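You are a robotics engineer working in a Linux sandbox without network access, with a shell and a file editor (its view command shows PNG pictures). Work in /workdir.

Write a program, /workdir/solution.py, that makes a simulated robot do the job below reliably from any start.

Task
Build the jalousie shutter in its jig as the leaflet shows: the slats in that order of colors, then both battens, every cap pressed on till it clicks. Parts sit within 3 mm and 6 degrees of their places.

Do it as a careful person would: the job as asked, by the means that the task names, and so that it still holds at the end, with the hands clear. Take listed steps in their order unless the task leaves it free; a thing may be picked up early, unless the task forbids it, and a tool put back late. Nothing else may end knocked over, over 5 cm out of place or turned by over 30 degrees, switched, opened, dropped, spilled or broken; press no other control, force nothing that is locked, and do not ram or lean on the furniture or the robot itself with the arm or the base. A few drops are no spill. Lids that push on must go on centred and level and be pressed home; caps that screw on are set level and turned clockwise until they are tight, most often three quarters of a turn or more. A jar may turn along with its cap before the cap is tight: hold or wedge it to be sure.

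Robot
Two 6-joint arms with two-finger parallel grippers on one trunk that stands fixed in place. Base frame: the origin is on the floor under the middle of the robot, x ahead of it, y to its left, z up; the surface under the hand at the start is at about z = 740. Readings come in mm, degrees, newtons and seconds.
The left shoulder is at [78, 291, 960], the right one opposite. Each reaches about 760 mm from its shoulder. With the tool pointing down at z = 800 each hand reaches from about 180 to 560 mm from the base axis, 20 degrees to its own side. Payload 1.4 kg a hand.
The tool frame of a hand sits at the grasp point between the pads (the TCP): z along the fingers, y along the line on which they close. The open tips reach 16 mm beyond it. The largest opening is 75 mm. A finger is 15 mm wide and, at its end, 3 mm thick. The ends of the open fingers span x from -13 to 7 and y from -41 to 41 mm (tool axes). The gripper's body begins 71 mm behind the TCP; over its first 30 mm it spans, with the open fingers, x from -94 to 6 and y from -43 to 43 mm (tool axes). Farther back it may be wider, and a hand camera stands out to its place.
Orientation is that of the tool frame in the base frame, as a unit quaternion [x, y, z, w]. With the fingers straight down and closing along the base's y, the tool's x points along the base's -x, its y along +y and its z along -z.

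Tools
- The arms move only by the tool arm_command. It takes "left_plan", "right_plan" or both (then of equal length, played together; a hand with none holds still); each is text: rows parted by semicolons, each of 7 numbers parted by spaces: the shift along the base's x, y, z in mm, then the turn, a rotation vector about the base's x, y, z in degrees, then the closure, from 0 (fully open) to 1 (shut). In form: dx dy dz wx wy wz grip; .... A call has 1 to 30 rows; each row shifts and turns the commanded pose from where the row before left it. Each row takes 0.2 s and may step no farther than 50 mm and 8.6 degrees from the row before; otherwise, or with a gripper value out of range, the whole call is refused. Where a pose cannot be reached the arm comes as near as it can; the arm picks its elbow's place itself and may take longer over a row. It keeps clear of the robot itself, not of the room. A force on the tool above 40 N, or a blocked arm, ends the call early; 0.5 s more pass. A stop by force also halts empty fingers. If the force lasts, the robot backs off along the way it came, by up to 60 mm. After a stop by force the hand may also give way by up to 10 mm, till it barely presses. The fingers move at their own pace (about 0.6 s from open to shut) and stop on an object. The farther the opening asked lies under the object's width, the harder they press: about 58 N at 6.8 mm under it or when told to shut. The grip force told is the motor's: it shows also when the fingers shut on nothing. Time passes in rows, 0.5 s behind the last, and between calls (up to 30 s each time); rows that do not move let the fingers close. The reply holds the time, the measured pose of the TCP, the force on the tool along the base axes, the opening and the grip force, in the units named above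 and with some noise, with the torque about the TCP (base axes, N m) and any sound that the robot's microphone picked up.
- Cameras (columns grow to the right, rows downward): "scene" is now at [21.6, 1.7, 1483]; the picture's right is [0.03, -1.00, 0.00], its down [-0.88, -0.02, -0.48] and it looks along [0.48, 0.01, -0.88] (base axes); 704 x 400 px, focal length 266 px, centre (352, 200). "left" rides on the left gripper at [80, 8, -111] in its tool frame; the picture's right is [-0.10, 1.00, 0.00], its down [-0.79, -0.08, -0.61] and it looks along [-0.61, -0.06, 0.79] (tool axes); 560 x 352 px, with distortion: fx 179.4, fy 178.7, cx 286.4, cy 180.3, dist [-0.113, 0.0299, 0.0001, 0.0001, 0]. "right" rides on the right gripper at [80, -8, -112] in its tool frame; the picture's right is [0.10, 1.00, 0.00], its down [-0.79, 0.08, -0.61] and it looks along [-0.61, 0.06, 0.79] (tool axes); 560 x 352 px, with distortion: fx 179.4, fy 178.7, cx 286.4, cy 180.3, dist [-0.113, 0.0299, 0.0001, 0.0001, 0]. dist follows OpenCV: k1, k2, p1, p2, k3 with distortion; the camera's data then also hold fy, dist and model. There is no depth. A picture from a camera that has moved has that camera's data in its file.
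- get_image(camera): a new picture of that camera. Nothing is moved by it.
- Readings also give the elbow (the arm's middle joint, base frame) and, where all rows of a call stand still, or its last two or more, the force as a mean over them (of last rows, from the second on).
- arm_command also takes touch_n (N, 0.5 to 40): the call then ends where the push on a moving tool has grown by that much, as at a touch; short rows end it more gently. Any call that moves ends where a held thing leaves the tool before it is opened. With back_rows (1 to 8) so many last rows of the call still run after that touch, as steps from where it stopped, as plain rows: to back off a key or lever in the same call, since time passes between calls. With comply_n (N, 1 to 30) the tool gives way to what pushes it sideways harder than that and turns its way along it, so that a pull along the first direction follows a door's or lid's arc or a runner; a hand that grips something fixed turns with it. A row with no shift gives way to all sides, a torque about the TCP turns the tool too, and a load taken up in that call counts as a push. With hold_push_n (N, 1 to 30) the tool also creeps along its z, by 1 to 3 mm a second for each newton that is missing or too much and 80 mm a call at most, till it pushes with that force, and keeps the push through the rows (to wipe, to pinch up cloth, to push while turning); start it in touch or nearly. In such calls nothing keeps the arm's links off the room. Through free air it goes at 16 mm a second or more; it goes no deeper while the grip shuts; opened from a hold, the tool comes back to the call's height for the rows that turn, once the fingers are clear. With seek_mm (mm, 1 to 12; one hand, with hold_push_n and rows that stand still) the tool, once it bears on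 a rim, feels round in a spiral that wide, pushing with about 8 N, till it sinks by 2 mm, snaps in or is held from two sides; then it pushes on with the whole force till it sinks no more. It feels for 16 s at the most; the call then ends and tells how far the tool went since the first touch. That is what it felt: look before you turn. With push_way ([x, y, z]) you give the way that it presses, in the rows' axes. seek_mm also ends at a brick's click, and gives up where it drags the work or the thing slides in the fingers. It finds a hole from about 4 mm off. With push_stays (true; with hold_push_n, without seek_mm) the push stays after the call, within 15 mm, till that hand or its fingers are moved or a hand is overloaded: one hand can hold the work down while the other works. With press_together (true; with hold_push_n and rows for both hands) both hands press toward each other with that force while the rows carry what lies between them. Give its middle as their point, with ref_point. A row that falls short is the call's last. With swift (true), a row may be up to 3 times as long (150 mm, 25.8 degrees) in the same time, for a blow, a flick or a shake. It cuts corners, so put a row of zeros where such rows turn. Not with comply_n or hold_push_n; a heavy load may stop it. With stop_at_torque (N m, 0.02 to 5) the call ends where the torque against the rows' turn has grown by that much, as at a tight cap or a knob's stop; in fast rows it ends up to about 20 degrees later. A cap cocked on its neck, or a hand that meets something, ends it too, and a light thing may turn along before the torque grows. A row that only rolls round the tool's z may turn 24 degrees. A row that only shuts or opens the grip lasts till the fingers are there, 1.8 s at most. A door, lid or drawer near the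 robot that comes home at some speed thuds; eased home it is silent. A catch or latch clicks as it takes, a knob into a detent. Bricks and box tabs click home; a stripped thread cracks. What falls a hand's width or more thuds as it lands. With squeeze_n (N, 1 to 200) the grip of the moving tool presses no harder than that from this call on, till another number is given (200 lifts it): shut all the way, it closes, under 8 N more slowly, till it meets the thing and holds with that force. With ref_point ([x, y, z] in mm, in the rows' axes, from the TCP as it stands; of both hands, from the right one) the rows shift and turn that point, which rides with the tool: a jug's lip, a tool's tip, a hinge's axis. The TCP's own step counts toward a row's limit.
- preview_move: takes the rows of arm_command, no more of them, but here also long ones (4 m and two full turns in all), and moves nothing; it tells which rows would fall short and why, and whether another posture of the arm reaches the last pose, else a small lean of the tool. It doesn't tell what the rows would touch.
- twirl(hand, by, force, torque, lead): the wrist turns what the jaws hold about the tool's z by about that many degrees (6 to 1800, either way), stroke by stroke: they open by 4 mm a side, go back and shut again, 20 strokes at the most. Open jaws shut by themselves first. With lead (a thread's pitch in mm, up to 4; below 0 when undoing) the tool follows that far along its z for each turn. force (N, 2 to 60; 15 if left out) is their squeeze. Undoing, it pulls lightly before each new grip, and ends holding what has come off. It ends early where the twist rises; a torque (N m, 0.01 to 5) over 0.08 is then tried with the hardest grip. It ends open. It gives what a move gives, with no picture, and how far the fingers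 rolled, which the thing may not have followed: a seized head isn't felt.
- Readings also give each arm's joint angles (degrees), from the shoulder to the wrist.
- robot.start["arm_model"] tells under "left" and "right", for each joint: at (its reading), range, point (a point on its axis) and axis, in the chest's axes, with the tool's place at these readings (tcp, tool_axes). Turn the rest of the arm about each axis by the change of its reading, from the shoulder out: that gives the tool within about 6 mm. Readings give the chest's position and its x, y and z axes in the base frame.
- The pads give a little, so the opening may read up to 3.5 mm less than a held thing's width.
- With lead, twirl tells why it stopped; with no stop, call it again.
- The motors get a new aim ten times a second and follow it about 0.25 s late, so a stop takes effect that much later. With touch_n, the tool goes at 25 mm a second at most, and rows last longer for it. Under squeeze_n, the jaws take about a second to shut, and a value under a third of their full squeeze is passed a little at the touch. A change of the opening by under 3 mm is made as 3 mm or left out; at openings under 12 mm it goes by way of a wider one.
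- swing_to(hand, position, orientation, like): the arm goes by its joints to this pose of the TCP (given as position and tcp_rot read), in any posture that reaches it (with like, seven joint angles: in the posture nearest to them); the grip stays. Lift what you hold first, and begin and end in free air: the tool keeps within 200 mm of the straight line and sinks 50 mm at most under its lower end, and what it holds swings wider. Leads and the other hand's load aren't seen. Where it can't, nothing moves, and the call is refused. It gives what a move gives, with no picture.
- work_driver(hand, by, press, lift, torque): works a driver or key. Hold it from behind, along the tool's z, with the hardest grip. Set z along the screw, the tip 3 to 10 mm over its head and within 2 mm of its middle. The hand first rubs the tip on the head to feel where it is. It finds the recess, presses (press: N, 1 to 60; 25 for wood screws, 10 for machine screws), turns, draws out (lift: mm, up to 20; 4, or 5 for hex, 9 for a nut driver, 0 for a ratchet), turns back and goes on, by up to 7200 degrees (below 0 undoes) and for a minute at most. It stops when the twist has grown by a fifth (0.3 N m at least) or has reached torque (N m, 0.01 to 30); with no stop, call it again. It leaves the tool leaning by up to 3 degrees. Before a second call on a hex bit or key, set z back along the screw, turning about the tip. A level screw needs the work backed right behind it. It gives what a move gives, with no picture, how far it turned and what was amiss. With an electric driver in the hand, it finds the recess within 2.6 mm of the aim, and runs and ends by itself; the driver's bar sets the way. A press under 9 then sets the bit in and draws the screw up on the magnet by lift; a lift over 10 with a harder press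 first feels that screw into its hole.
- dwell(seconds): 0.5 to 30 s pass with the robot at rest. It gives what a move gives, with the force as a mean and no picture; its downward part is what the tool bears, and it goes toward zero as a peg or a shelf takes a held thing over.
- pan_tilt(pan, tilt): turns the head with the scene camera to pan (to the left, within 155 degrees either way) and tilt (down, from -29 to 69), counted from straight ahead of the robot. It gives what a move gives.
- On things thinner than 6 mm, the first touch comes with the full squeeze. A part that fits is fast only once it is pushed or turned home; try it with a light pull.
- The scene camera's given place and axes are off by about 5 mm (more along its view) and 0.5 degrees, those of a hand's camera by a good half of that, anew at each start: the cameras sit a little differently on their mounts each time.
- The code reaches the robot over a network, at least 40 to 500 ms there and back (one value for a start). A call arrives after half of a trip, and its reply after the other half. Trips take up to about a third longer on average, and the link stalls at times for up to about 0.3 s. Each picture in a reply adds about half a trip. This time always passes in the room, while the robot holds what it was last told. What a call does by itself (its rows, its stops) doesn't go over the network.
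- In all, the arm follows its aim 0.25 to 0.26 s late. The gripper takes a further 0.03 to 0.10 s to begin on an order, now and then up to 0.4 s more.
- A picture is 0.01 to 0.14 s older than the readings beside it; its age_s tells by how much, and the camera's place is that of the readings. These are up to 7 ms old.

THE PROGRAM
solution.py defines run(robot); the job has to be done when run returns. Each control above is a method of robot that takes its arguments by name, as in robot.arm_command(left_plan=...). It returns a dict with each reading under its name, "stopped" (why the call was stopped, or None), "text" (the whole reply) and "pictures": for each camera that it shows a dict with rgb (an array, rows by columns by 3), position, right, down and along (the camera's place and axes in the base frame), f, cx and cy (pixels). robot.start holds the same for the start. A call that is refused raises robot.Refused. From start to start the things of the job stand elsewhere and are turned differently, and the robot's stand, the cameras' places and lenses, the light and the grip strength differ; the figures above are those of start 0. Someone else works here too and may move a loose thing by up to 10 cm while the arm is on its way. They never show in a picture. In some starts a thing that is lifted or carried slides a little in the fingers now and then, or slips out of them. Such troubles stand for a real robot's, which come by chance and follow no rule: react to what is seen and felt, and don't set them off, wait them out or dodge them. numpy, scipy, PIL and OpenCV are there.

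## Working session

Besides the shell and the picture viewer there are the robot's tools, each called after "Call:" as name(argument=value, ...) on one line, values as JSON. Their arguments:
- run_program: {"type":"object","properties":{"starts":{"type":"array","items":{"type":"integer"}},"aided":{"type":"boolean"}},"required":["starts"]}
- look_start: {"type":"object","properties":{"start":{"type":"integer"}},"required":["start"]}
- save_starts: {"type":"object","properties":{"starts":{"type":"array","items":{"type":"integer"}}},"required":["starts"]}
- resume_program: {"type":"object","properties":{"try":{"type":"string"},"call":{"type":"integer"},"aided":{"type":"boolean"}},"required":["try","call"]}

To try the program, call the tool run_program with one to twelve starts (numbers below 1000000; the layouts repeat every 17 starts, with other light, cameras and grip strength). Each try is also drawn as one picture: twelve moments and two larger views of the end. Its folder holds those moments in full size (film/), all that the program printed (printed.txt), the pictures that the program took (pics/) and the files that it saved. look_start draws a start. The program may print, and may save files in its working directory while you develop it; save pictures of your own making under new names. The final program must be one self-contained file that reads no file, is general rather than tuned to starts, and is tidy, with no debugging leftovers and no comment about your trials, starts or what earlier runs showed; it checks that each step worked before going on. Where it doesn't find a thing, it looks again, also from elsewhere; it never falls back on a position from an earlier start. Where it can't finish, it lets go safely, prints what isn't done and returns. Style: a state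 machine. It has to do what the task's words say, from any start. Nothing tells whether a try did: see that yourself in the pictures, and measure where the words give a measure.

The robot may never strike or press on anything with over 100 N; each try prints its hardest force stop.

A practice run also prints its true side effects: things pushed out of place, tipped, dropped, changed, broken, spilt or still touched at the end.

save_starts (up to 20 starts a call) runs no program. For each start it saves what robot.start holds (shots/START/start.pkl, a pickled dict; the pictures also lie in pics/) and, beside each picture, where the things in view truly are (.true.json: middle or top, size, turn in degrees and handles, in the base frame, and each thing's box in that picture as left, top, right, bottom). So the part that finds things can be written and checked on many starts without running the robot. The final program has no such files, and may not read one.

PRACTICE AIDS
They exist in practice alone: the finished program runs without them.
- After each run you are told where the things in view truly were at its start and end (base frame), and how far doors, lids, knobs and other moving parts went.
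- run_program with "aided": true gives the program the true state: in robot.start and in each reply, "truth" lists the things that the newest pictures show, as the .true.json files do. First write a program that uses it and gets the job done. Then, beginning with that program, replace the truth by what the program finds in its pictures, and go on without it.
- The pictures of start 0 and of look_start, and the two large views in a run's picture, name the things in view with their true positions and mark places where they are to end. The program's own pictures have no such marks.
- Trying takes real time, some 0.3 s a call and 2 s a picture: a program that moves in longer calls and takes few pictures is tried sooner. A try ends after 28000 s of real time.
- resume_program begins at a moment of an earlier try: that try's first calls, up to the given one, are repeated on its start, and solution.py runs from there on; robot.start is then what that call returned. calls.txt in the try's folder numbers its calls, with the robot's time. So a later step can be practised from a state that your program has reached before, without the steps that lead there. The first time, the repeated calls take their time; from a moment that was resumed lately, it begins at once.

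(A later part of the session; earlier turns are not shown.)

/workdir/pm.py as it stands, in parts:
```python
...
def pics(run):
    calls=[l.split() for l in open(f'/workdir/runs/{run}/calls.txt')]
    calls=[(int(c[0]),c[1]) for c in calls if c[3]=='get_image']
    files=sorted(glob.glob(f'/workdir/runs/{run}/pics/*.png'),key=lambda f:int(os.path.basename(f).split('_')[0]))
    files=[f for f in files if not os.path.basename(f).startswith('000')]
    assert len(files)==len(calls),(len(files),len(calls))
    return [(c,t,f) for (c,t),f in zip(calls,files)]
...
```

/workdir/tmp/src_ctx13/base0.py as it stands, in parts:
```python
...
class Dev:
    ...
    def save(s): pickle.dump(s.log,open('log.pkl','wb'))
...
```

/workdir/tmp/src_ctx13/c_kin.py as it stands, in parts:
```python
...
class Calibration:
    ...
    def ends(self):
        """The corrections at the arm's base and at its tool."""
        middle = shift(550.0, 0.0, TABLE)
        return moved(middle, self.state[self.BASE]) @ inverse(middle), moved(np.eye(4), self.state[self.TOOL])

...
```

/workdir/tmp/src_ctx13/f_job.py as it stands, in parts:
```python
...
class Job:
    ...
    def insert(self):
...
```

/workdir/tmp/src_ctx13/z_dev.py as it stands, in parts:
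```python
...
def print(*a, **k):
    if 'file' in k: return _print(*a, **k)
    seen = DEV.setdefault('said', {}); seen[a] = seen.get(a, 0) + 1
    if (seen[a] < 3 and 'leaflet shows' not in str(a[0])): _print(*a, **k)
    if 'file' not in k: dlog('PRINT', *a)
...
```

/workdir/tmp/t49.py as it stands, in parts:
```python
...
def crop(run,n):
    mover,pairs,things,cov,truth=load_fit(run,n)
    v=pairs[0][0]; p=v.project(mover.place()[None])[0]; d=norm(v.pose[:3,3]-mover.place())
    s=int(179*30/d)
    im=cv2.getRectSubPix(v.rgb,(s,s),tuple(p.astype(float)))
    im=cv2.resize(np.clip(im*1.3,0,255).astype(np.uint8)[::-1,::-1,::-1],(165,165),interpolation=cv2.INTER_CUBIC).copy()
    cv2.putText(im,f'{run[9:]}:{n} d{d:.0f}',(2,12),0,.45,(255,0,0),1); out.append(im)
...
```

Call:
run_program(starts=[229,230,231,232,233,234,235,236,237,238,239,240])

```text
start 229: the program ran to its end; ended at 1498 s after 545 calls; force stops 0; side effects: none; picture: runs/040_start229/film.png
truly, at the start (base frame, mm): blue slat middle [545.0, 358.0, 771.0], turned -103.0 degrees; yellow slat middle [581.0, 514.0, 771.0], turned -103.0 degrees; red slat middle [554.0, 397.0, 771.0], turned -103.0 degrees; yellow slat middle [536.0, 319.0, 771.0], turned -103.0 degrees; blue slat middle [572.0, 475.0, 771.0], turned -103.0 degrees; red slat middle [563.0, 436.0, 771.0], turned -103.0 degrees; green batten middle [660.0, -173.0, 744.0], turned -2.0 degrees; green batten middle [668.0, -309.0, 744.0], turned 22.0 degrees; brass dome cap middle [355.0, -200.0, 747.0], turned -159.0 degrees; brass dome cap middle [291.0, -320.0, 747.0], turned -150.0 degrees; brass dome cap middle [295.0, -77.0, 747.0], turned 88.0 degrees; brass dome cap middle [460.0, -341.0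, 747.0], turned 77.0 degrees; shutter frame middle [545.0, 80.0, 773.0], turned -90.0 degrees; slat holder middle [558.0, 417.0, 751.0], turned -103.0 degrees
truly, at the end (base frame, mm): blue slat middle [545.0, 171.0, 765.0], turned -90.0 degrees; yellow slat middle [546.0, 63.0, 765.0], turned -90.0 degrees; red slat middle [545.0, 99.0, 765.0], turned -90.0 degrees; yellow slat middle [545.0, 135.0, 765.0], turned -90.0 degrees; blue slat middle [545.0, 27.0, 765.0], turned -90.0 degrees; red slat middle [547.0, -9.0, 765.0], turned 90.0 degrees; green batten middle [628.0, 81.0, 792.0], turned 90.0 degrees; green batten middle [463.0, 81.0, 792.0], turned 90.0 degrees; brass dome cap middle [463.0, -30.0, 803.0], turned 137.0 degrees; brass dome cap middle [463.0, 190.0, 803.0], turned -159.0 degrees; brass dome cap middle [628.0, 190.0, 803.0], turned -149.0 degrees; brass dome cap middle [628.0, -30.0, 803.0], turned 57.0 degrees; slat holder middle [558.0, 417.0, 751.0], turned -103.0 degrees; yellow fork post middle [600.0, -725.0, 835.0], turned -90.0 degrees
the leaflet shows, from the right: red, blue, yellow, red, yellow, blue
align: the hand has no room with the part as it sits
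pick: the ends of the part are not seen where they should be
pick: the ends of the part are not seen where they should be
pick: the ends of the part are not seen where they should be
tug: cap 1 has not gone onto its pin
the shutter is built

start 230: the program ran to its end; ended at 1807 s after 593 calls; force stops 0; side effects: none; picture: runs/040_start230/film.png
truly, at the start (base frame, mm): blue slat middle [461.0, 226.0, 771.0], turned -109.0 degrees; yellow slat middle [513.0, 377.0, 771.0], turned -109.0 degrees; red slat middle [474.0, 264.0, 771.0], turned -109.0 degrees; yellow slat middle [448.0, 188.0, 771.0], turned -109.0 degrees; blue slat middle [500.0, 339.0, 771.0], turned -109.0 degrees; red slat middle [487.0, 301.0, 771.0], turned -109.0 degrees; green batten middle [454.0, -53.0, 744.0], turned -92.0 degrees; green batten middle [697.0, -294.0, 744.0], turned 6.0 degrees; brass dome cap middle [573.0, -478.0, 747.0], turned -127.0 degrees; brass dome cap middle [492.0, -270.0, 747.0], turned -147.0 degrees; brass dome cap middle [756.0, -379.0, 747.0], turned 20.0 degrees; slat holder middle [481.0, 283.0, 751.0], turned -109.0 degrees
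truly, at the end (base frame, mm): blue slat middle [646.0, -73.0, 765.0], turned 90.0 degrees; yellow slat middle [645.0, -37.0, 765.0], turned -90.0 degrees; red slat middle [646.0, -109.0, 765.0], turned -90.0 degrees; yellow slat middle [646.0, 35.0, 765.0], turned -90.0 degrees; blue slat middle [645.0, 71.0, 765.0], turned -90.0 degrees; red slat middle [645.0, -1.0, 765.0], turned -90.0 degrees; green batten middle [728.0, -20.0, 792.0], turned -90.0 degrees; green batten middle [563.0, -20.0, 792.0], turned 90.0 degrees; brass dome cap middle [728.0, 91.0, 803.0], turned -56.0 degrees; brass dome cap middle [728.0, -129.0, 803.0], turned -94.0 degrees; brass dome cap middle [563.0, 90.0, 803.0], turned 91.0 degrees; slat holder middle [481.0, 283.0, 751.0], turned -109.0 degrees
the leaflet shows, from the right: red, blue, yellow, red, yellow, blue
pick: the ends of the part are not seen where they should be
hand_over: the part is not seen in the hand
pick: the ends of the part are not seen where they should be
hand_over: the part is not seen in the hand
present: the part is not seen in the hand
present: the part is not seen in the hand
the shutter is built

start 231: the program ran to its end; ended at 1274 s after 487 calls; force stops 0; side effects: none; picture: runs/040_start231/film.png
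truly, at the start (base frame, mm): blue slat middle [463.0, 341.0, 771.0], turned -113.0 degrees; yellow slat middle [525.0, 489.0, 771.0], turned -113.0 degrees; red slat middle [479.0, 378.0, 771.0], turned -113.0 degrees; yellow slat middle [447.0, 305.0, 771.0], turned -113.0 degrees; blue slat middle [510.0, 452.0, 771.0], turned -113.0 degrees; red slat middle [494.0, 415.0, 771.0], turned -113.0 degrees; green batten middle [488.0, -152.0, 744.0], turned 3.0 degrees; green batten middle [667.0, -219.0, 744.0], turned -179.0 degrees; brass dome cap middle [425.0, -424.0, 747.0], turned -160.0 degrees; brass dome cap middle [540.0, -348.0, 747.0], turned -6.0 degrees; brass dome cap middle [612.0, -314.0, 747.0], turned 119.0 degrees; brass dome cap middle [340.0, -300.0, 747.0], turned -44.0 degrees; slat holder middle [486.0, 397.0, 751.0], turned -113.0 degrees
truly, at the end (base frame, mm): blue slat middle [545.0, 171.0, 765.0], turned -90.0 degrees; yellow slat middle [544.0, 63.0, 765.0], turned -90.0 degrees; red slat middle [544.0, 99.0, 765.0], turned -90.0 degrees; yellow slat middle [544.0, 135.0, 765.0], turned -90.0 degrees; blue slat middle [544.0, 27.0, 765.0], turned -90.0 degrees; red slat middle [544.0, -9.0, 765.0], turned -90.0 degrees; green batten middle [463.0, 80.0, 792.0], turned 90.0 degrees; green batten middle [627.0, 80.0, 792.0], turned -90.0 degrees; brass dome cap middle [462.0, 190.0, 803.0], turned -32.0 degrees; brass dome cap middle [462.0, -30.0, 803.0], turned 54.0 degrees; brass dome cap middle [627.0, 190.0, 803.0], turned 17.0 degrees; slat holder middle [486.0, 397.0, 751.0], turned -113.0 degrees; yellow fork post middle [600.0, -725.0, 835.0], turned -90.0 degrees
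the leaflet shows, from the right: red, blue, yellow, red, yellow, blue
pick: the ends of the part are not seen where they should be
the shutter is built

start 232: the program ran to its end; ended at 1496 s after 477 calls; force stops 0; side effects: none; picture: runs/040_start232/film.png
truly, at the start (base frame, mm): blue slat middle [392.0, 436.0, 771.0], turned -96.0 degrees; yellow slat middle [409.0, 595.0, 771.0], turned -96.0 degrees; red slat middle [396.0, 476.0, 771.0], turned -96.0 degrees; yellow slat middle [388.0, 396.0, 771.0], turned -96.0 degrees; blue slat middle [404.0, 555.0, 771.0], turned -96.0 degrees; red slat middle [400.0, 516.0, 771.0], turned -96.0 degrees; green batten middle [704.0, -19.0, 744.0], turned 3.0 degrees; green batten middle [499.0, -319.0, 744.0], turned -86.0 degrees; brass dome cap middle [535.0, -95.0, 747.0], turned -2.0 degrees; brass dome cap middle [351.0, -273.0, 747.0], turned 92.0 degrees; brass dome cap middle [559.0, -172.0, 747.0], turned -96.0 degrees; brass dome cap middle [439.0, -142.0, 747.0], turned -12.0 degrees; shutter frame middle [545.0, 180.0, 773.0], turned -90.0 degrees; slat holder middle [398.0, 496.0, 751.0], turned -96.0 degrees; yellow fork post middle [600.0, -625.0, 835.0], turned -90.0 degrees; yellow fork post middle [600.0, -685.0, 835.0], turned -90.0 degrees
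truly, at the end (base frame, mm): blue slat middle [545.0, 271.0, 765.0], turned -90.0 degrees; yellow slat middle [544.0, 163.0, 765.0], turned -90.0 degrees; red slat middle [544.0, 199.0, 765.0], turned -90.0 degrees; yellow slat middle [545.0, 235.0, 765.0], turned -90.0 degrees; blue slat middle [544.0, 127.0, 765.0], turned -90.0 degrees; red slat middle [544.0, 91.0, 765.0], turned -90.0 degrees; green batten middle [628.0, 180.0, 792.0], turned 90.0 degrees; green batten middle [462.0, 181.0, 792.0], turned 90.0 degrees; brass dome cap middle [462.0, 290.0, 803.0], turned 101.0 degrees; brass dome cap middle [462.0, 70.0, 803.0], turned -52.0 degrees; brass dome cap middle [627.0, 290.0, 803.0], turned 60.0 degrees; slat holder middle [398.0, 496.0, 751.0], turned -96.0 degrees; yellow fork post middle [600.0, -625.0, 835.0], turned -90.0 degrees; yellow fork post middle [600.0, -685.0, 835.0], turned -90.0 degrees; post holder middle [600.0, -715.0, 758.0], turned -90.0 degrees
the leaflet shows, from the right: red, blue, yellow, red, yellow, blue
the shutter is built

start 233: the program ran to its end; ended at 1286 s after 468 calls; force stops 0; side effects: none; picture: runs/040_start233/film.png
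truly, at the start (base frame, mm): blue slat middle [466.0, 290.0, 771.0], turned -100.0 degrees; yellow slat middle [494.0, 447.0, 771.0], turned -100.0 degrees; red slat middle [473.0, 329.0, 771.0], turned -100.0 degrees; yellow slat middle [459.0, 250.0, 771.0], turned -100.0 degrees; blue slat middle [487.0, 408.0, 771.0], turned -100.0 degrees; red slat middle [480.0, 369.0, 771.0], turned -100.0 degrees; green batten middle [594.0, -232.0, 744.0], turned -3.0 degrees; green batten middle [465.0, -478.0, 744.0], turned 83.0 degrees; brass dome cap middle [641.0, -284.0, 747.0], turned 121.0 degrees; brass dome cap middle [323.0, -299.0, 747.0], turned 33.0 degrees; brass dome cap middle [309.0, -170.0, 747.0], turned -170.0 degrees; brass dome cap middle [376.0, -97.0, 747.0], turned -142.0 degrees; shutter frame middle [545.0, 30.0, 773.0], turned -90.0 degrees; slat holder middle [477.0, 349.0, 751.0], turned -100.0 degrees
truly, at the end (base frame, mm): blue slat middle [546.0, -22.0, 765.0], turned -90.0 degrees; yellow slat middle [545.0, 14.0, 765.0], turned -90.0 degrees; red slat middle [545.0, 50.0, 765.0], turned -90.0 degrees; yellow slat middle [545.0, 86.0, 765.0], turned -90.0 degrees; blue slat middle [545.0, 122.0, 765.0], turned -90.0 degrees; red slat middle [544.0, -58.0, 765.0], turned 90.0 degrees; green batten middle [628.0, 31.0, 792.0], turned 90.0 degrees; green batten middle [463.0, 31.0, 792.0], turned -90.0 degrees; brass dome cap middle [628.0, -79.0, 803.0], turned 142.0 degrees; brass dome cap middle [463.0, 141.0, 803.0], turned 19.0 degrees; brass dome cap middle [463.0, -79.0, 803.0], turned 99.0 degrees; slat holder middle [477.0, 349.0, 751.0], turned -100.0 degrees; yellow fork post middle [600.0, -775.0, 835.0], turned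 -90.0 degrees
the leaflet shows, from the right: red, blue, yellow, red, yellow, blue
pick: the part is not where it was seen
the shutter is built

start 234: the program ran to its end; ended at 1331 s after 484 calls; force stops 0; side effects: none; picture: runs/040_start234/film.png
truly, at the start (base frame, mm): blue slat middle [433.0, 368.0, 771.0], turned -120.0 degrees; yellow slat middle [513.0, 506.0, 771.0], turned -120.0 degrees; red slat middle [453.0, 402.0, 771.0], turned -120.0 degrees; yellow slat middle [413.0, 333.0, 771.0], turned -120.0 degrees; blue slat middle [493.0, 471.0, 771.0], turned -120.0 degrees; red slat middle [473.0, 437.0, 771.0], turned -120.0 degrees; green batten middle [558.0, -186.0, 744.0], turned 1.0 degrees; green batten middle [483.0, -284.0, 744.0], turned 1.0 degrees; brass dome cap middle [319.0, -41.0, 747.0], turned 3.0 degrees; brass dome cap middle [597.0, -375.0, 747.0], turned -167.0 degrees; brass dome cap middle [328.0, -112.0, 747.0], turned 44.0 degrees; brass dome cap middle [446.0, -379.0, 747.0], turned -91.0 degrees; shutter frame middle [545.0, 80.0, 773.0], turned -90.0 degrees; slat holder middle [463.0, 419.0, 751.0], turned -120.0 degrees
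truly, at the end (base frame, mm): blue slat middle [545.0, 171.0, 765.0], turned -90.0 degrees; yellow slat middle [545.0, 63.0, 765.0], turned -90.0 degrees; red slat middle [545.0, 99.0, 765.0], turned -90.0 degrees; yellow slat middle [545.0, 135.0, 765.0], turned -90.0 degrees; blue slat middle [545.0, 27.0, 765.0], turned -90.0 degrees; red slat middle [544.0, -9.0, 765.0], turned -90.0 degrees; green batten middle [628.0, 80.0, 792.0], turned 90.0 degrees; green batten middle [463.0, 81.0, 792.0], turned 90.0 degrees; brass dome cap middle [628.0, -30.0, 803.0], turned -159.0 degrees; brass dome cap middle [463.0, 190.0, 803.0], turned 178.0 degrees; brass dome cap middle [463.0, -30.0, 803.0], turned -105.0 degrees; slat holder middle [463.0, 420.0, 751.0], turned -120.0 degrees; yellow fork post middle [600.0, -725.0, 835.0], turned -90.0 degrees
the leaflet shows, from the right: red, blue, yellow, red, yellow, blue
pick: the ends of the part are not seen where they should be
pick: the part is not where it was seen
the shutter is built

start 235: the program ran to its end; ended at 1580 s after 512 calls; force stops 0; side effects: none; picture: runs/040_start235/film.png
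truly, at the start (base frame, mm): blue slat middle [516.0, 359.0, 771.0], turned -85.0 degrees; yellow slat middle [502.0, 519.0, 771.0], turned -85.0 degrees; red slat middle [512.0, 399.0, 771.0], turned -85.0 degrees; yellow slat middle [519.0, 320.0, 771.0], turned -85.0 degrees; blue slat middle [506.0, 479.0, 771.0], turned -85.0 degrees; red slat middle [509.0, 439.0, 771.0], turned -85.0 degrees; green batten middle [585.0, -145.0, 744.0], turned 0.0 degrees; green batten middle [485.0, -230.0, 744.0], turned -2.0 degrees; brass dome cap middle [504.0, -104.0, 747.0], turned 72.0 degrees; brass dome cap middle [398.0, -285.0, 747.0], turned 11.0 degrees; brass dome cap middle [591.0, -104.0, 747.0], turned 162.0 degrees; brass dome cap middle [535.0, -314.0, 747.0], turned -148.0 degrees; shutter frame middle [545.0, 80.0, 773.0], turned -90.0 degrees; slat holder middle [511.0, 419.0, 751.0], turned -85.0 degrees
truly, at the end (base frame, mm): blue slat middle [544.0, 171.0, 765.0], turned -90.0 degrees; yellow slat middle [544.0, 63.0, 765.0], turned -90.0 degrees; red slat middle [544.0, 99.0, 765.0], turned -90.0 degrees; yellow slat middle [544.0, 135.0, 765.0], turned -90.0 degrees; blue slat middle [544.0, 27.0, 765.0], turned -90.0 degrees; red slat middle [545.0, -9.0, 765.0], turned -90.0 degrees; green batten middle [628.0, 80.0, 792.0], turned 90.0 degrees; green batten middle [462.0, 80.0, 792.0], turned 90.0 degrees; brass dome cap middle [627.0, 190.0, 803.0], turned 141.0 degrees; brass dome cap middle [462.0, -30.0, 803.0], turned 116.0 degrees; brass dome cap middle [462.0, 190.0, 803.0], turned 169.0 degrees; brass dome cap middle [627.0, -30.0, 803.0], turned -86.0 degrees; slat holder middle [511.0, 419.0, 751.0], turned -85.0 degrees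; yellow fork post middle [600.0, -725.0, 835.0], turned -90.0 degrees
the leaflet shows, from the right: red, blue, yellow, red, yellow, blue
pick: the ends of the part are not seen where they should be
align: the hand has no room with the part as it sits
pick: the ends of the part are not seen where they should be
pick: the ends of the part are not seen where they should be
pick: the ends of the part are not seen where they should be
pick: the part is not where it was seen
the shutter is built

start 236: the program ran to its end; ended at 1648 s after 607 calls; force stops 0; side effects: none; picture: runs/040_start236/film.png
truly, at the start (base frame, mm): blue slat middle [515.0, 318.0, 771.0], turned -91.0 degrees; yellow slat middle [517.0, 478.0, 771.0], turned -91.0 degrees; red slat middle [515.0, 358.0, 771.0], turned -91.0 degrees; yellow slat middle [515.0, 278.0, 771.0], turned -91.0 degrees; blue slat middle [516.0, 438.0, 771.0], turned -91.0 degrees; red slat middle [516.0, 398.0, 771.0], turned -91.0 degrees; green batten middle [589.0, -181.0, 744.0], turned 4.0 degrees; green batten middle [641.0, -248.0, 744.0], turned 3.0 degrees; brass dome cap middle [365.0, -36.0, 747.0], turned 40.0 degrees; brass dome cap middle [374.0, -316.0, 747.0], turned 38.0 degrees; brass dome cap middle [396.0, -230.0, 747.0], turned 40.0 degrees; brass dome cap middle [431.0, -232.0, 747.0], turned 1.0 degrees; slat holder middle [516.0, 378.0, 751.0], turned -91.0 degrees; shutter frame middle [595.0, 30.0, 773.0], turned -90.0 degrees
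truly, at the end (base frame, mm): blue slat middle [595.0, -24.0, 765.0], turned -90.0 degrees; yellow slat middle [595.0, 12.0, 765.0], turned -90.0 degrees; red slat middle [595.0, -60.0, 765.0], turned -90.0 degrees; yellow slat middle [595.0, 84.0, 765.0], turned -90.0 degrees; blue slat middle [595.0, 120.0, 765.0], turned -90.0 degrees; red slat middle [594.0, 48.0, 765.0], turned -90.0 degrees; green batten middle [513.0, 29.0, 792.0], turned 90.0 degrees; green batten middle [677.0, 29.0, 792.0], turned 90.0 degrees; brass dome cap middle [513.0, 140.0, 803.0], turned 22.0 degrees; brass dome cap middle [678.0, 139.0, 803.0], turned 118.0 degrees; brass dome cap middle [512.0, -80.0, 803.0], turned 80.0 degrees; slat holder middle [516.0, 378.0, 751.0], turned -91.0 degrees
the leaflet shows, from the right: red, blue, yellow, red, yellow, blue
insert: slat 3 does not go in
pick: the ends of the part are not seen where they should be
align: the part is not seen in the hand
align: the part is not seen in the hand
pick: the ends of the part are not seen where they should be
hand_over: the part is not seen in the hand
hand_over: the part is not seen in the hand
the shutter is built

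start 237: the program ran to its end; ended at 1668 s after 548 calls; force stops 0; side effects: none; picture: runs/040_start237/film.png
truly, at the start (base frame, mm): blue slat middle [459.0, 305.0, 771.0], turned -96.0 degrees; yellow slat middle [475.0, 464.0, 771.0], turned -96.0 degrees; red slat middle [463.0, 344.0, 771.0], turned -96.0 degrees; yellow slat middle [455.0, 265.0, 771.0], turned -96.0 degrees; blue slat middle [471.0, 424.0, 771.0], turned -96.0 degrees; red slat middle [467.0, 384.0, 771.0], turned -96.0 degrees; green batten middle [744.0, -195.0, 744.0], turned -1.0 degrees; green batten middle [550.0, -292.0, 744.0], turned -172.0 degrees; brass dome cap middle [581.0, -446.0, 747.0], turned -20.0 degrees; brass dome cap middle [413.0, -394.0, 747.0], turned 104.0 degrees; brass dome cap middle [511.0, -411.0, 747.0], turned 136.0 degrees; brass dome cap middle [362.0, -71.0, 747.0], turned -29.0 degrees; slat holder middle [465.0, 364.0, 751.0], turned -96.0 degrees; shutter frame middle [595.0, 30.0, 773.0], turned -90.0 degrees
truly, at the end (base frame, mm): blue slat middle [596.0, -23.0, 765.0], turned -90.0 degrees; yellow slat middle [595.0, 13.0, 765.0], turned -90.0 degrees; red slat middle [596.0, -59.0, 765.0], turned -90.0 degrees; yellow slat middle [595.0, 85.0, 765.0], turned -90.0 degrees; blue slat middle [595.0, 121.0, 765.0], turned -90.0 degrees; red slat middle [595.0, 49.0, 765.0], turned -90.0 degrees; green batten middle [513.0, 31.0, 792.0], turned 90.0 degrees; green batten middle [678.0, 30.0, 792.0], turned -90.0 degrees; brass dome cap middle [678.0, -79.0, 803.0], turned -11.0 degrees; brass dome cap middle [512.0, 140.0, 803.0], turned -129.0 degrees; brass dome cap middle [513.0, -80.0, 803.0], turned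 179.0 degrees; brass dome cap middle [677.0, 141.0, 803.0], turned 77.0 degrees; slat holder middle [465.0, 364.0, 751.0], turned -96.0 degrees
the leaflet shows, from the right: red, blue, yellow, red, yellow, blue
the shutter is built

start 238: the program ran to its end; ended at 1233 s after 444 calls; force stops 0; side effects: none; picture: runs/040_start238/film.png
truly, at the start (base frame, mm): blue slat middle [510.0, 336.0, 771.0], turned -79.0 degrees; yellow slat middle [481.0, 493.0, 771.0], turned -79.0 degrees; red slat middle [503.0, 375.0, 771.0], turned -79.0 degrees; yellow slat middle [518.0, 297.0, 771.0], turned -79.0 degrees; blue slat middle [488.0, 454.0, 771.0], turned -79.0 degrees; red slat middle [495.0, 415.0, 771.0], turned -79.0 degrees; green batten middle [579.0, -150.0, 744.0], turned -6.0 degrees; green batten middle [600.0, -235.0, 744.0], turned 0.0 degrees; brass dome cap middle [488.0, -429.0, 747.0], turned -158.0 degrees; brass dome cap middle [440.0, -284.0, 747.0], turned 88.0 degrees; brass dome cap middle [265.0, -111.0, 747.0], turned -110.0 degrees; brass dome cap middle [533.0, -291.0, 747.0], turned -156.0 degrees; shutter frame middle [545.0, 80.0, 773.0], turned -90.0 degrees; slat holder middle [499.0, 395.0, 751.0], turned -79.0 degrees
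truly, at the end (base frame, mm): blue slat middle [546.0, 171.0, 765.0], turned -90.0 degrees; yellow slat middle [546.0, 63.0, 765.0], turned -90.0 degrees; red slat middle [544.0, 99.0, 765.0], turned -90.0 degrees; yellow slat middle [545.0, 135.0, 765.0], turned -90.0 degrees; blue slat middle [544.0, 27.0, 765.0], turned -90.0 degrees; red slat middle [544.0, -9.0, 765.0], turned -90.0 degrees; green batten middle [627.0, 80.0, 792.0], turned 90.0 degrees; green batten middle [463.0, 79.0, 792.0], turned 90.0 degrees; brass dome cap middle [462.0, -30.0, 803.0], turned -108.0 degrees; brass dome cap middle [462.0, 190.0, 803.0], turned 70.0 degrees; brass dome cap middle [627.0, 190.0, 803.0], turned 22.0 degrees; brass dome cap middle [627.0, -30.0, 803.0], turned -173.0 degrees; slat holder middle [499.0, 395.0, 751.0], turned -79.0 degrees; yellow fork post middle [600.0, -725.0, 835.0], turned -90.0 degrees
the leaflet shows, from the right: red, blue, yellow, red, yellow, blue
the shutter is built

start 239: the program ran to its end; ended at 1253 s after 458 calls; force stops 0; side effects: none; picture: runs/040_start239/film.png
truly, at the start (base frame, mm): blue slat middle [455.0, 443.0, 771.0], turned -69.0 degrees; yellow slat middle [397.0, 592.0, 771.0], turned -69.0 degrees; red slat middle [441.0, 480.0, 771.0], turned -69.0 degrees; yellow slat middle [470.0, 405.0, 771.0], turned -69.0 degrees; blue slat middle [412.0, 554.0, 771.0], turned -69.0 degrees; red slat middle [426.0, 517.0, 771.0], turned -69.0 degrees; green batten middle [620.0, -46.0, 744.0], turned -2.0 degrees; green batten middle [630.0, -134.0, 744.0], turned -176.0 degrees; brass dome cap middle [497.0, -248.0, 747.0], turned -2.0 degrees; brass dome cap middle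 [540.0, -219.0, 747.0], turned 98.0 degrees; brass dome cap middle [614.0, -216.0, 747.0], turned 29.0 degrees; brass dome cap middle [444.0, -236.0, 747.0], turned 10.0 degrees; slat holder middle [434.0, 498.0, 751.0], turned -69.0 degrees; shutter frame middle [545.0, 180.0, 773.0], turned -90.0 degrees; yellow fork post middle [600.0, -625.0, 835.0], turned -90.0 degrees; yellow fork post middle [600.0, -685.0, 835.0], turned -90.0 degrees
truly, at the end (base frame, mm): blue slat middle [545.0, 270.0, 765.0], turned -90.0 degrees; yellow slat middle [544.0, 234.0, 765.0], turned -90.0 degrees; red slat middle [544.0, 198.0, 765.0], turned -90.0 degrees; yellow slat middle [544.0, 162.0, 765.0], turned -90.0 degrees; blue slat middle [544.0, 126.0, 765.0], turned -90.0 degrees; red slat middle [544.0, 90.0, 765.0], turned -90.0 degrees; green batten middle [627.0, 180.0, 792.0], turned 90.0 degrees; green batten middle [462.0, 179.0, 792.0], turned -90.0 degrees; brass dome cap middle [462.0, 289.0, 803.0], turned 99.0 degrees; slat holder middle [434.0, 498.0, 751.0], turned -69.0 degrees; yellow fork post middle [600.0, -625.0, 835.0], turned -90.0 degrees; yellow fork post middle [600.0, -685.0, 835.0], turned -90.0 degrees; post holder middle [600.0, -715.0, 758.0], turned -90.0 degrees
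the leaflet shows, from the right: red, blue, yellow, red, yellow, blue
pick: the ends of the part are not seen where they should be
pick: the ends of the part are not seen where they should be
the shutter is built

start 240: the program ran to its end; ended at 1617 s after 552 calls; force stops 0; side effects: none; picture: runs/040_start240/film.png
truly, at the start (base frame, mm): blue slat middle [484.0, 327.0, 771.0], turned -101.0 degrees; yellow slat middle [513.0, 484.0, 771.0], turned -101.0 degrees; red slat middle [491.0, 366.0, 771.0], turned -101.0 degrees; yellow slat middle [477.0, 288.0, 771.0], turned -101.0 degrees; blue slat middle [506.0, 445.0, 771.0], turned -101.0 degrees; red slat middle [499.0, 405.0, 771.0], turned -101.0 degrees; green batten middle [540.0, -298.0, 744.0], turned 171.0 degrees; green batten middle [673.0, -221.0, 744.0], turned -180.0 degrees; brass dome cap middle [412.0, -204.0, 747.0], turned 105.0 degrees; brass dome cap middle [616.0, -389.0, 747.0], turned -56.0 degrees; brass dome cap middle [353.0, -80.0, 747.0], turned -165.0 degrees; brass dome cap middle [433.0, -139.0, 747.0], turned -177.0 degrees; shutter frame middle [545.0, 80.0, 773.0], turned -90.0 degrees; slat holder middle [495.0, 386.0, 751.0], turned -101.0 degrees
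truly, at the end (base frame, mm): blue slat middle [544.0, 171.0, 765.0], turned -90.0 degrees; yellow slat middle [544.0, 63.0, 765.0], turned -90.0 degrees; red slat middle [544.0, 99.0, 765.0], turned -90.0 degrees; yellow slat middle [546.0, 135.0, 765.0], turned -90.0 degrees; blue slat middle [544.0, 27.0, 765.0], turned -90.0 degrees; red slat middle [546.0, -9.0, 765.0], turned -90.0 degrees; green batten middle [463.0, 79.0, 792.0], turned -90.0 degrees; green batten middle [628.0, 79.0, 792.0], turned -90.0 degrees; brass dome cap middle [463.0, 190.0, 803.0], turned 115.0 degrees; brass dome cap middle [628.0, 190.0, 803.0], turned -73.0 degrees; brass dome cap middle [462.0, -30.0, 803.0], turned 162.0 degrees; slat holder middle [495.0, 385.0, 751.0], turned -101.0 degrees; yellow fork post middle [600.0, -725.0, 835.0], turned -90.0 degrees
the leaflet shows, from the right: red, blue, yellow, red, yellow, blue
pick: the ends of the part are not seen where they should be
pick: the ends of the part are not seen where they should be
the shutter is built
```

```bash
cd /workdir; cmp solution.py tmp/final_v2.py && cmp solution.py runs/040_start229/solution.py && echo same; ls runs/040_start239 runs/040_start239/film; ls runs/040_start239/pics | tail -8; python3 -c "
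from PIL import Image; import glob
for f in sorted(glob.glob('runs/040_start239/film/*.png'))[-4:]+['runs/040_start239/film.png']: print(f, Image.open(f).size)"; tail -25 runs/040_start239/calls.txt
```

```text
same
runs/040_start239:
calls.txt
film
film.png
pics
printed.txt
solution.py

runs/040_start239/film:
00_0s.png
01_57s.png
02_95s.png
03_157s.png
04_262s.png
05_342s.png
06_504s.png
07_648s.png
08_769s.png
09_944s.png
10_1072s.png
11_1253s.png
489_left.json
489_left.png
490_right.json
490_right.png
493_left.json
493_left.png
494_right.json
494_right.png
runs/040_start239/film/08_769s.png (640, 400)
runs/040_start239/film/09_944s.png (640, 400)
runs/040_start239/film/10_1072s.png (640, 400)
runs/040_start239/film/11_1253s.png (640, 400)
runs/040_start239/film.png (1280, 1000)
434 1194.8 s arm_command
435 1196.9 s arm_command
436 1197.1 s get_image
437 1199.5 s arm_command
438 1201.2 s arm_command
439 1203.7 s arm_command
440 1209.0 s arm_command
441 1216.0 s arm_command
442 1216.2 s get_image
443 1217.0 s get_image
444 1220.9 s arm_command
445 1223.2 s arm_command
446 1223.3 s get_image
447 1223.5 s get_image
448 1229.1 s arm_command
449 1231.0 s arm_command
450 1232.3 s arm_command
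451 1233.5 s arm_command
452 1234.8 s arm_command
453 1236.5 s arm_command
454 1238.1 s arm_command
455 1240.4 s arm_command
456 1243.9 s arm_command
457 1250.6 s arm_command
458 1253.2 s arm_command
```

View /workdir/runs/040_start239/film.png

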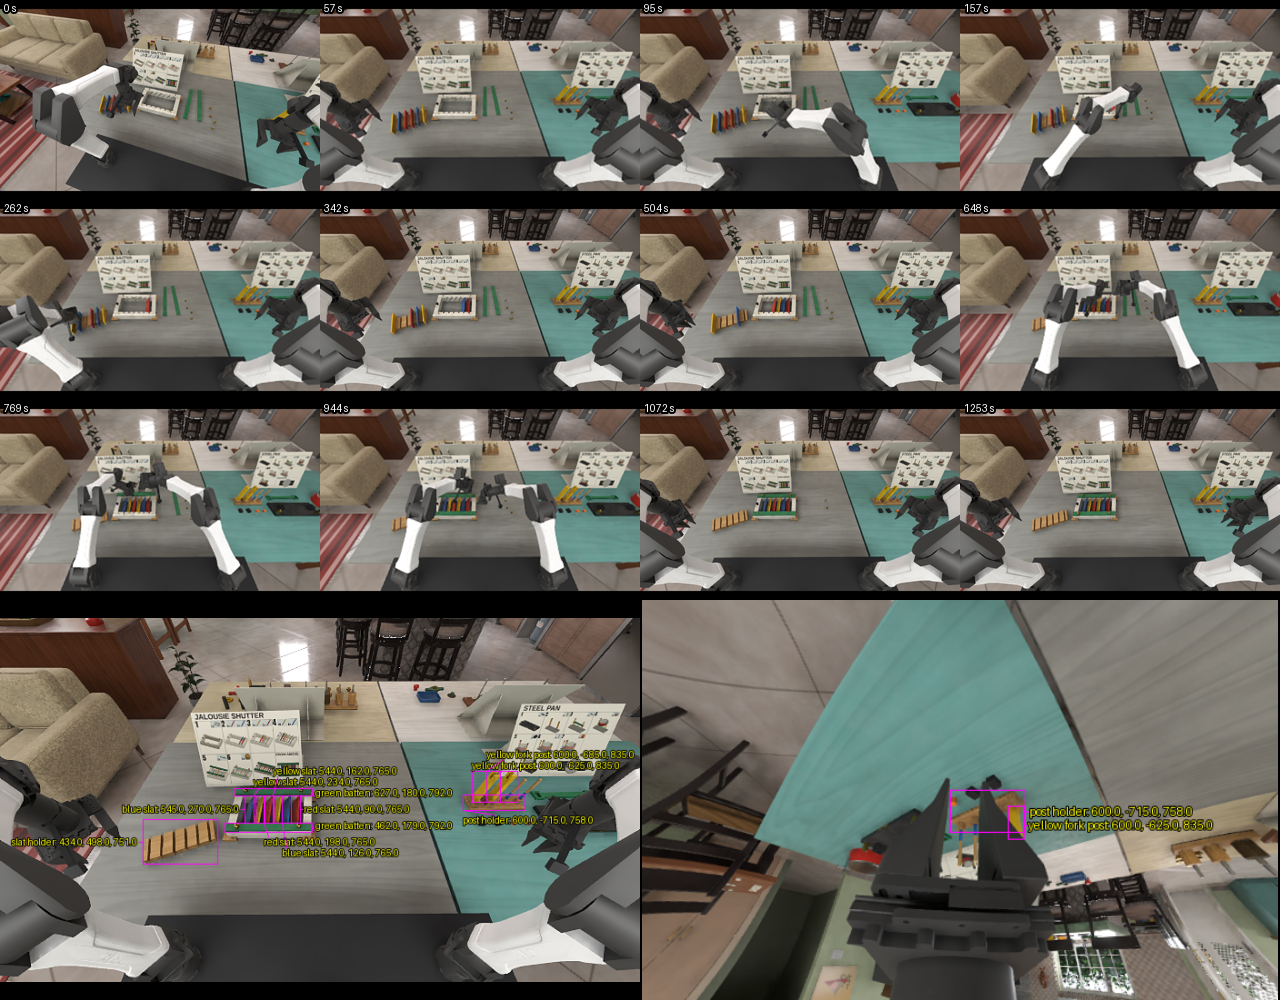

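```bash
cd /workdir && cat > tmp/ends.py <<'E'
import sys,glob
import numpy as np
from PIL import Image, ImageDraw
runs=sorted(glob.glob('runs/%s_start*'%sys.argv[1])); tiles=[]
for r in runs:
    im=Image.open(sorted(glob.glob(r+'/film/11_*.png'))[0]).convert('RGB'); a=np.asarray(im).astype(int)
    g=(a[...,1]>a[...,0]+25)&(a[...,1]>a[...,2]+12); g[:160]=0; g[:,420:]=0; g[:,:180]=0; g[260:]=0
    ys,xs=np.nonzero(g); cx=int((np.percentile(xs,3)+np.percentile(xs,97))/2); cy=int((np.percentile(ys,3)+np.percentile(ys,97))/2)
    t=im.crop((cx-55,cy-35,cx+55,cy+35)).resize((550,350),Image.LANCZOS); ImageDraw.Draw(t).text((4,4),r[-3:],fill=(255,0,255)); tiles.append(t)
W=Image.new('RGB',(550*3,350*((len(tiles)+2)//3)))
for i,t in enumerate(tiles): W.paste(t,(i%3*550,i//3*350))
W.save('tmp/ends.png')
E
python3 tmp/ends.py 040
```

```text
(no output)
```

View /workdir/tmp/ends.png

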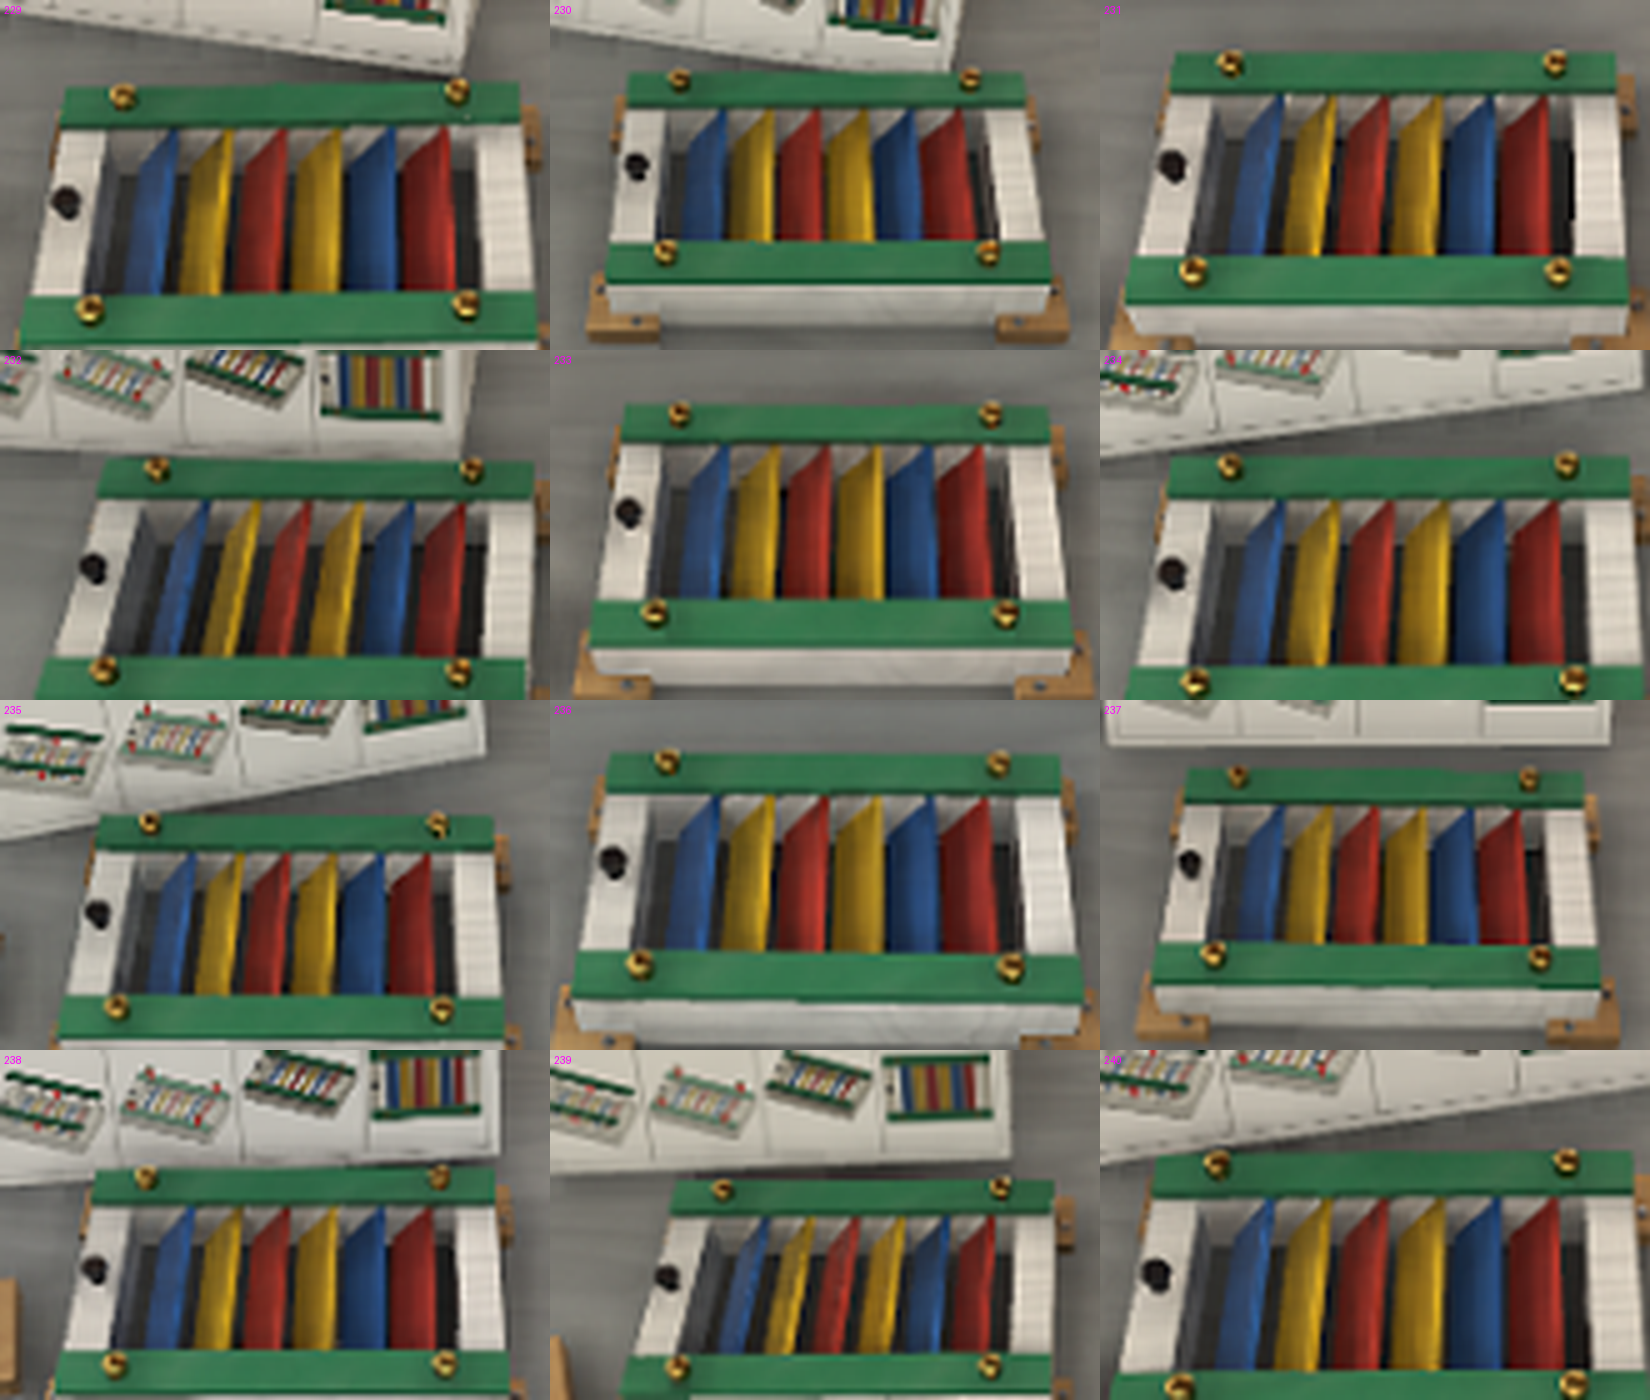

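```bash
cd /workdir && cat > tmp/scenes.py <<'E'
import sys
sys.path.insert(0,'/workdir')
from pm import pics
from PIL import Image, ImageDraw
for run in sys.argv[1:]:
    ims=[]
    for c,t,f in pics(run):
        if 'scene' in f:
            im=Image.open(f).convert('RGB').crop((170,150,530,310)).resize((540,240),Image.BICUBIC); ImageDraw.Draw(im).text((3,228),f'{run[-3:]} call {c} {t}s',fill=(255,255,0)); ims.append(im)
    W=Image.new('RGB',(540*3,240*((len(ims)+2)//3)))
    for i,im in enumerate(ims): W.paste(im,(i%3*540,i//3*240))
    W.save(f'tmp/s{run[-3:]}.png'); print(run,len(ims))
E
python3 tmp/scenes.py 040_start233 040_start234 040_start235 040_start236 040_start230
```

```text
040_start233 14
040_start234 15
040_start235 18
040_start236 15
040_start230 16
```

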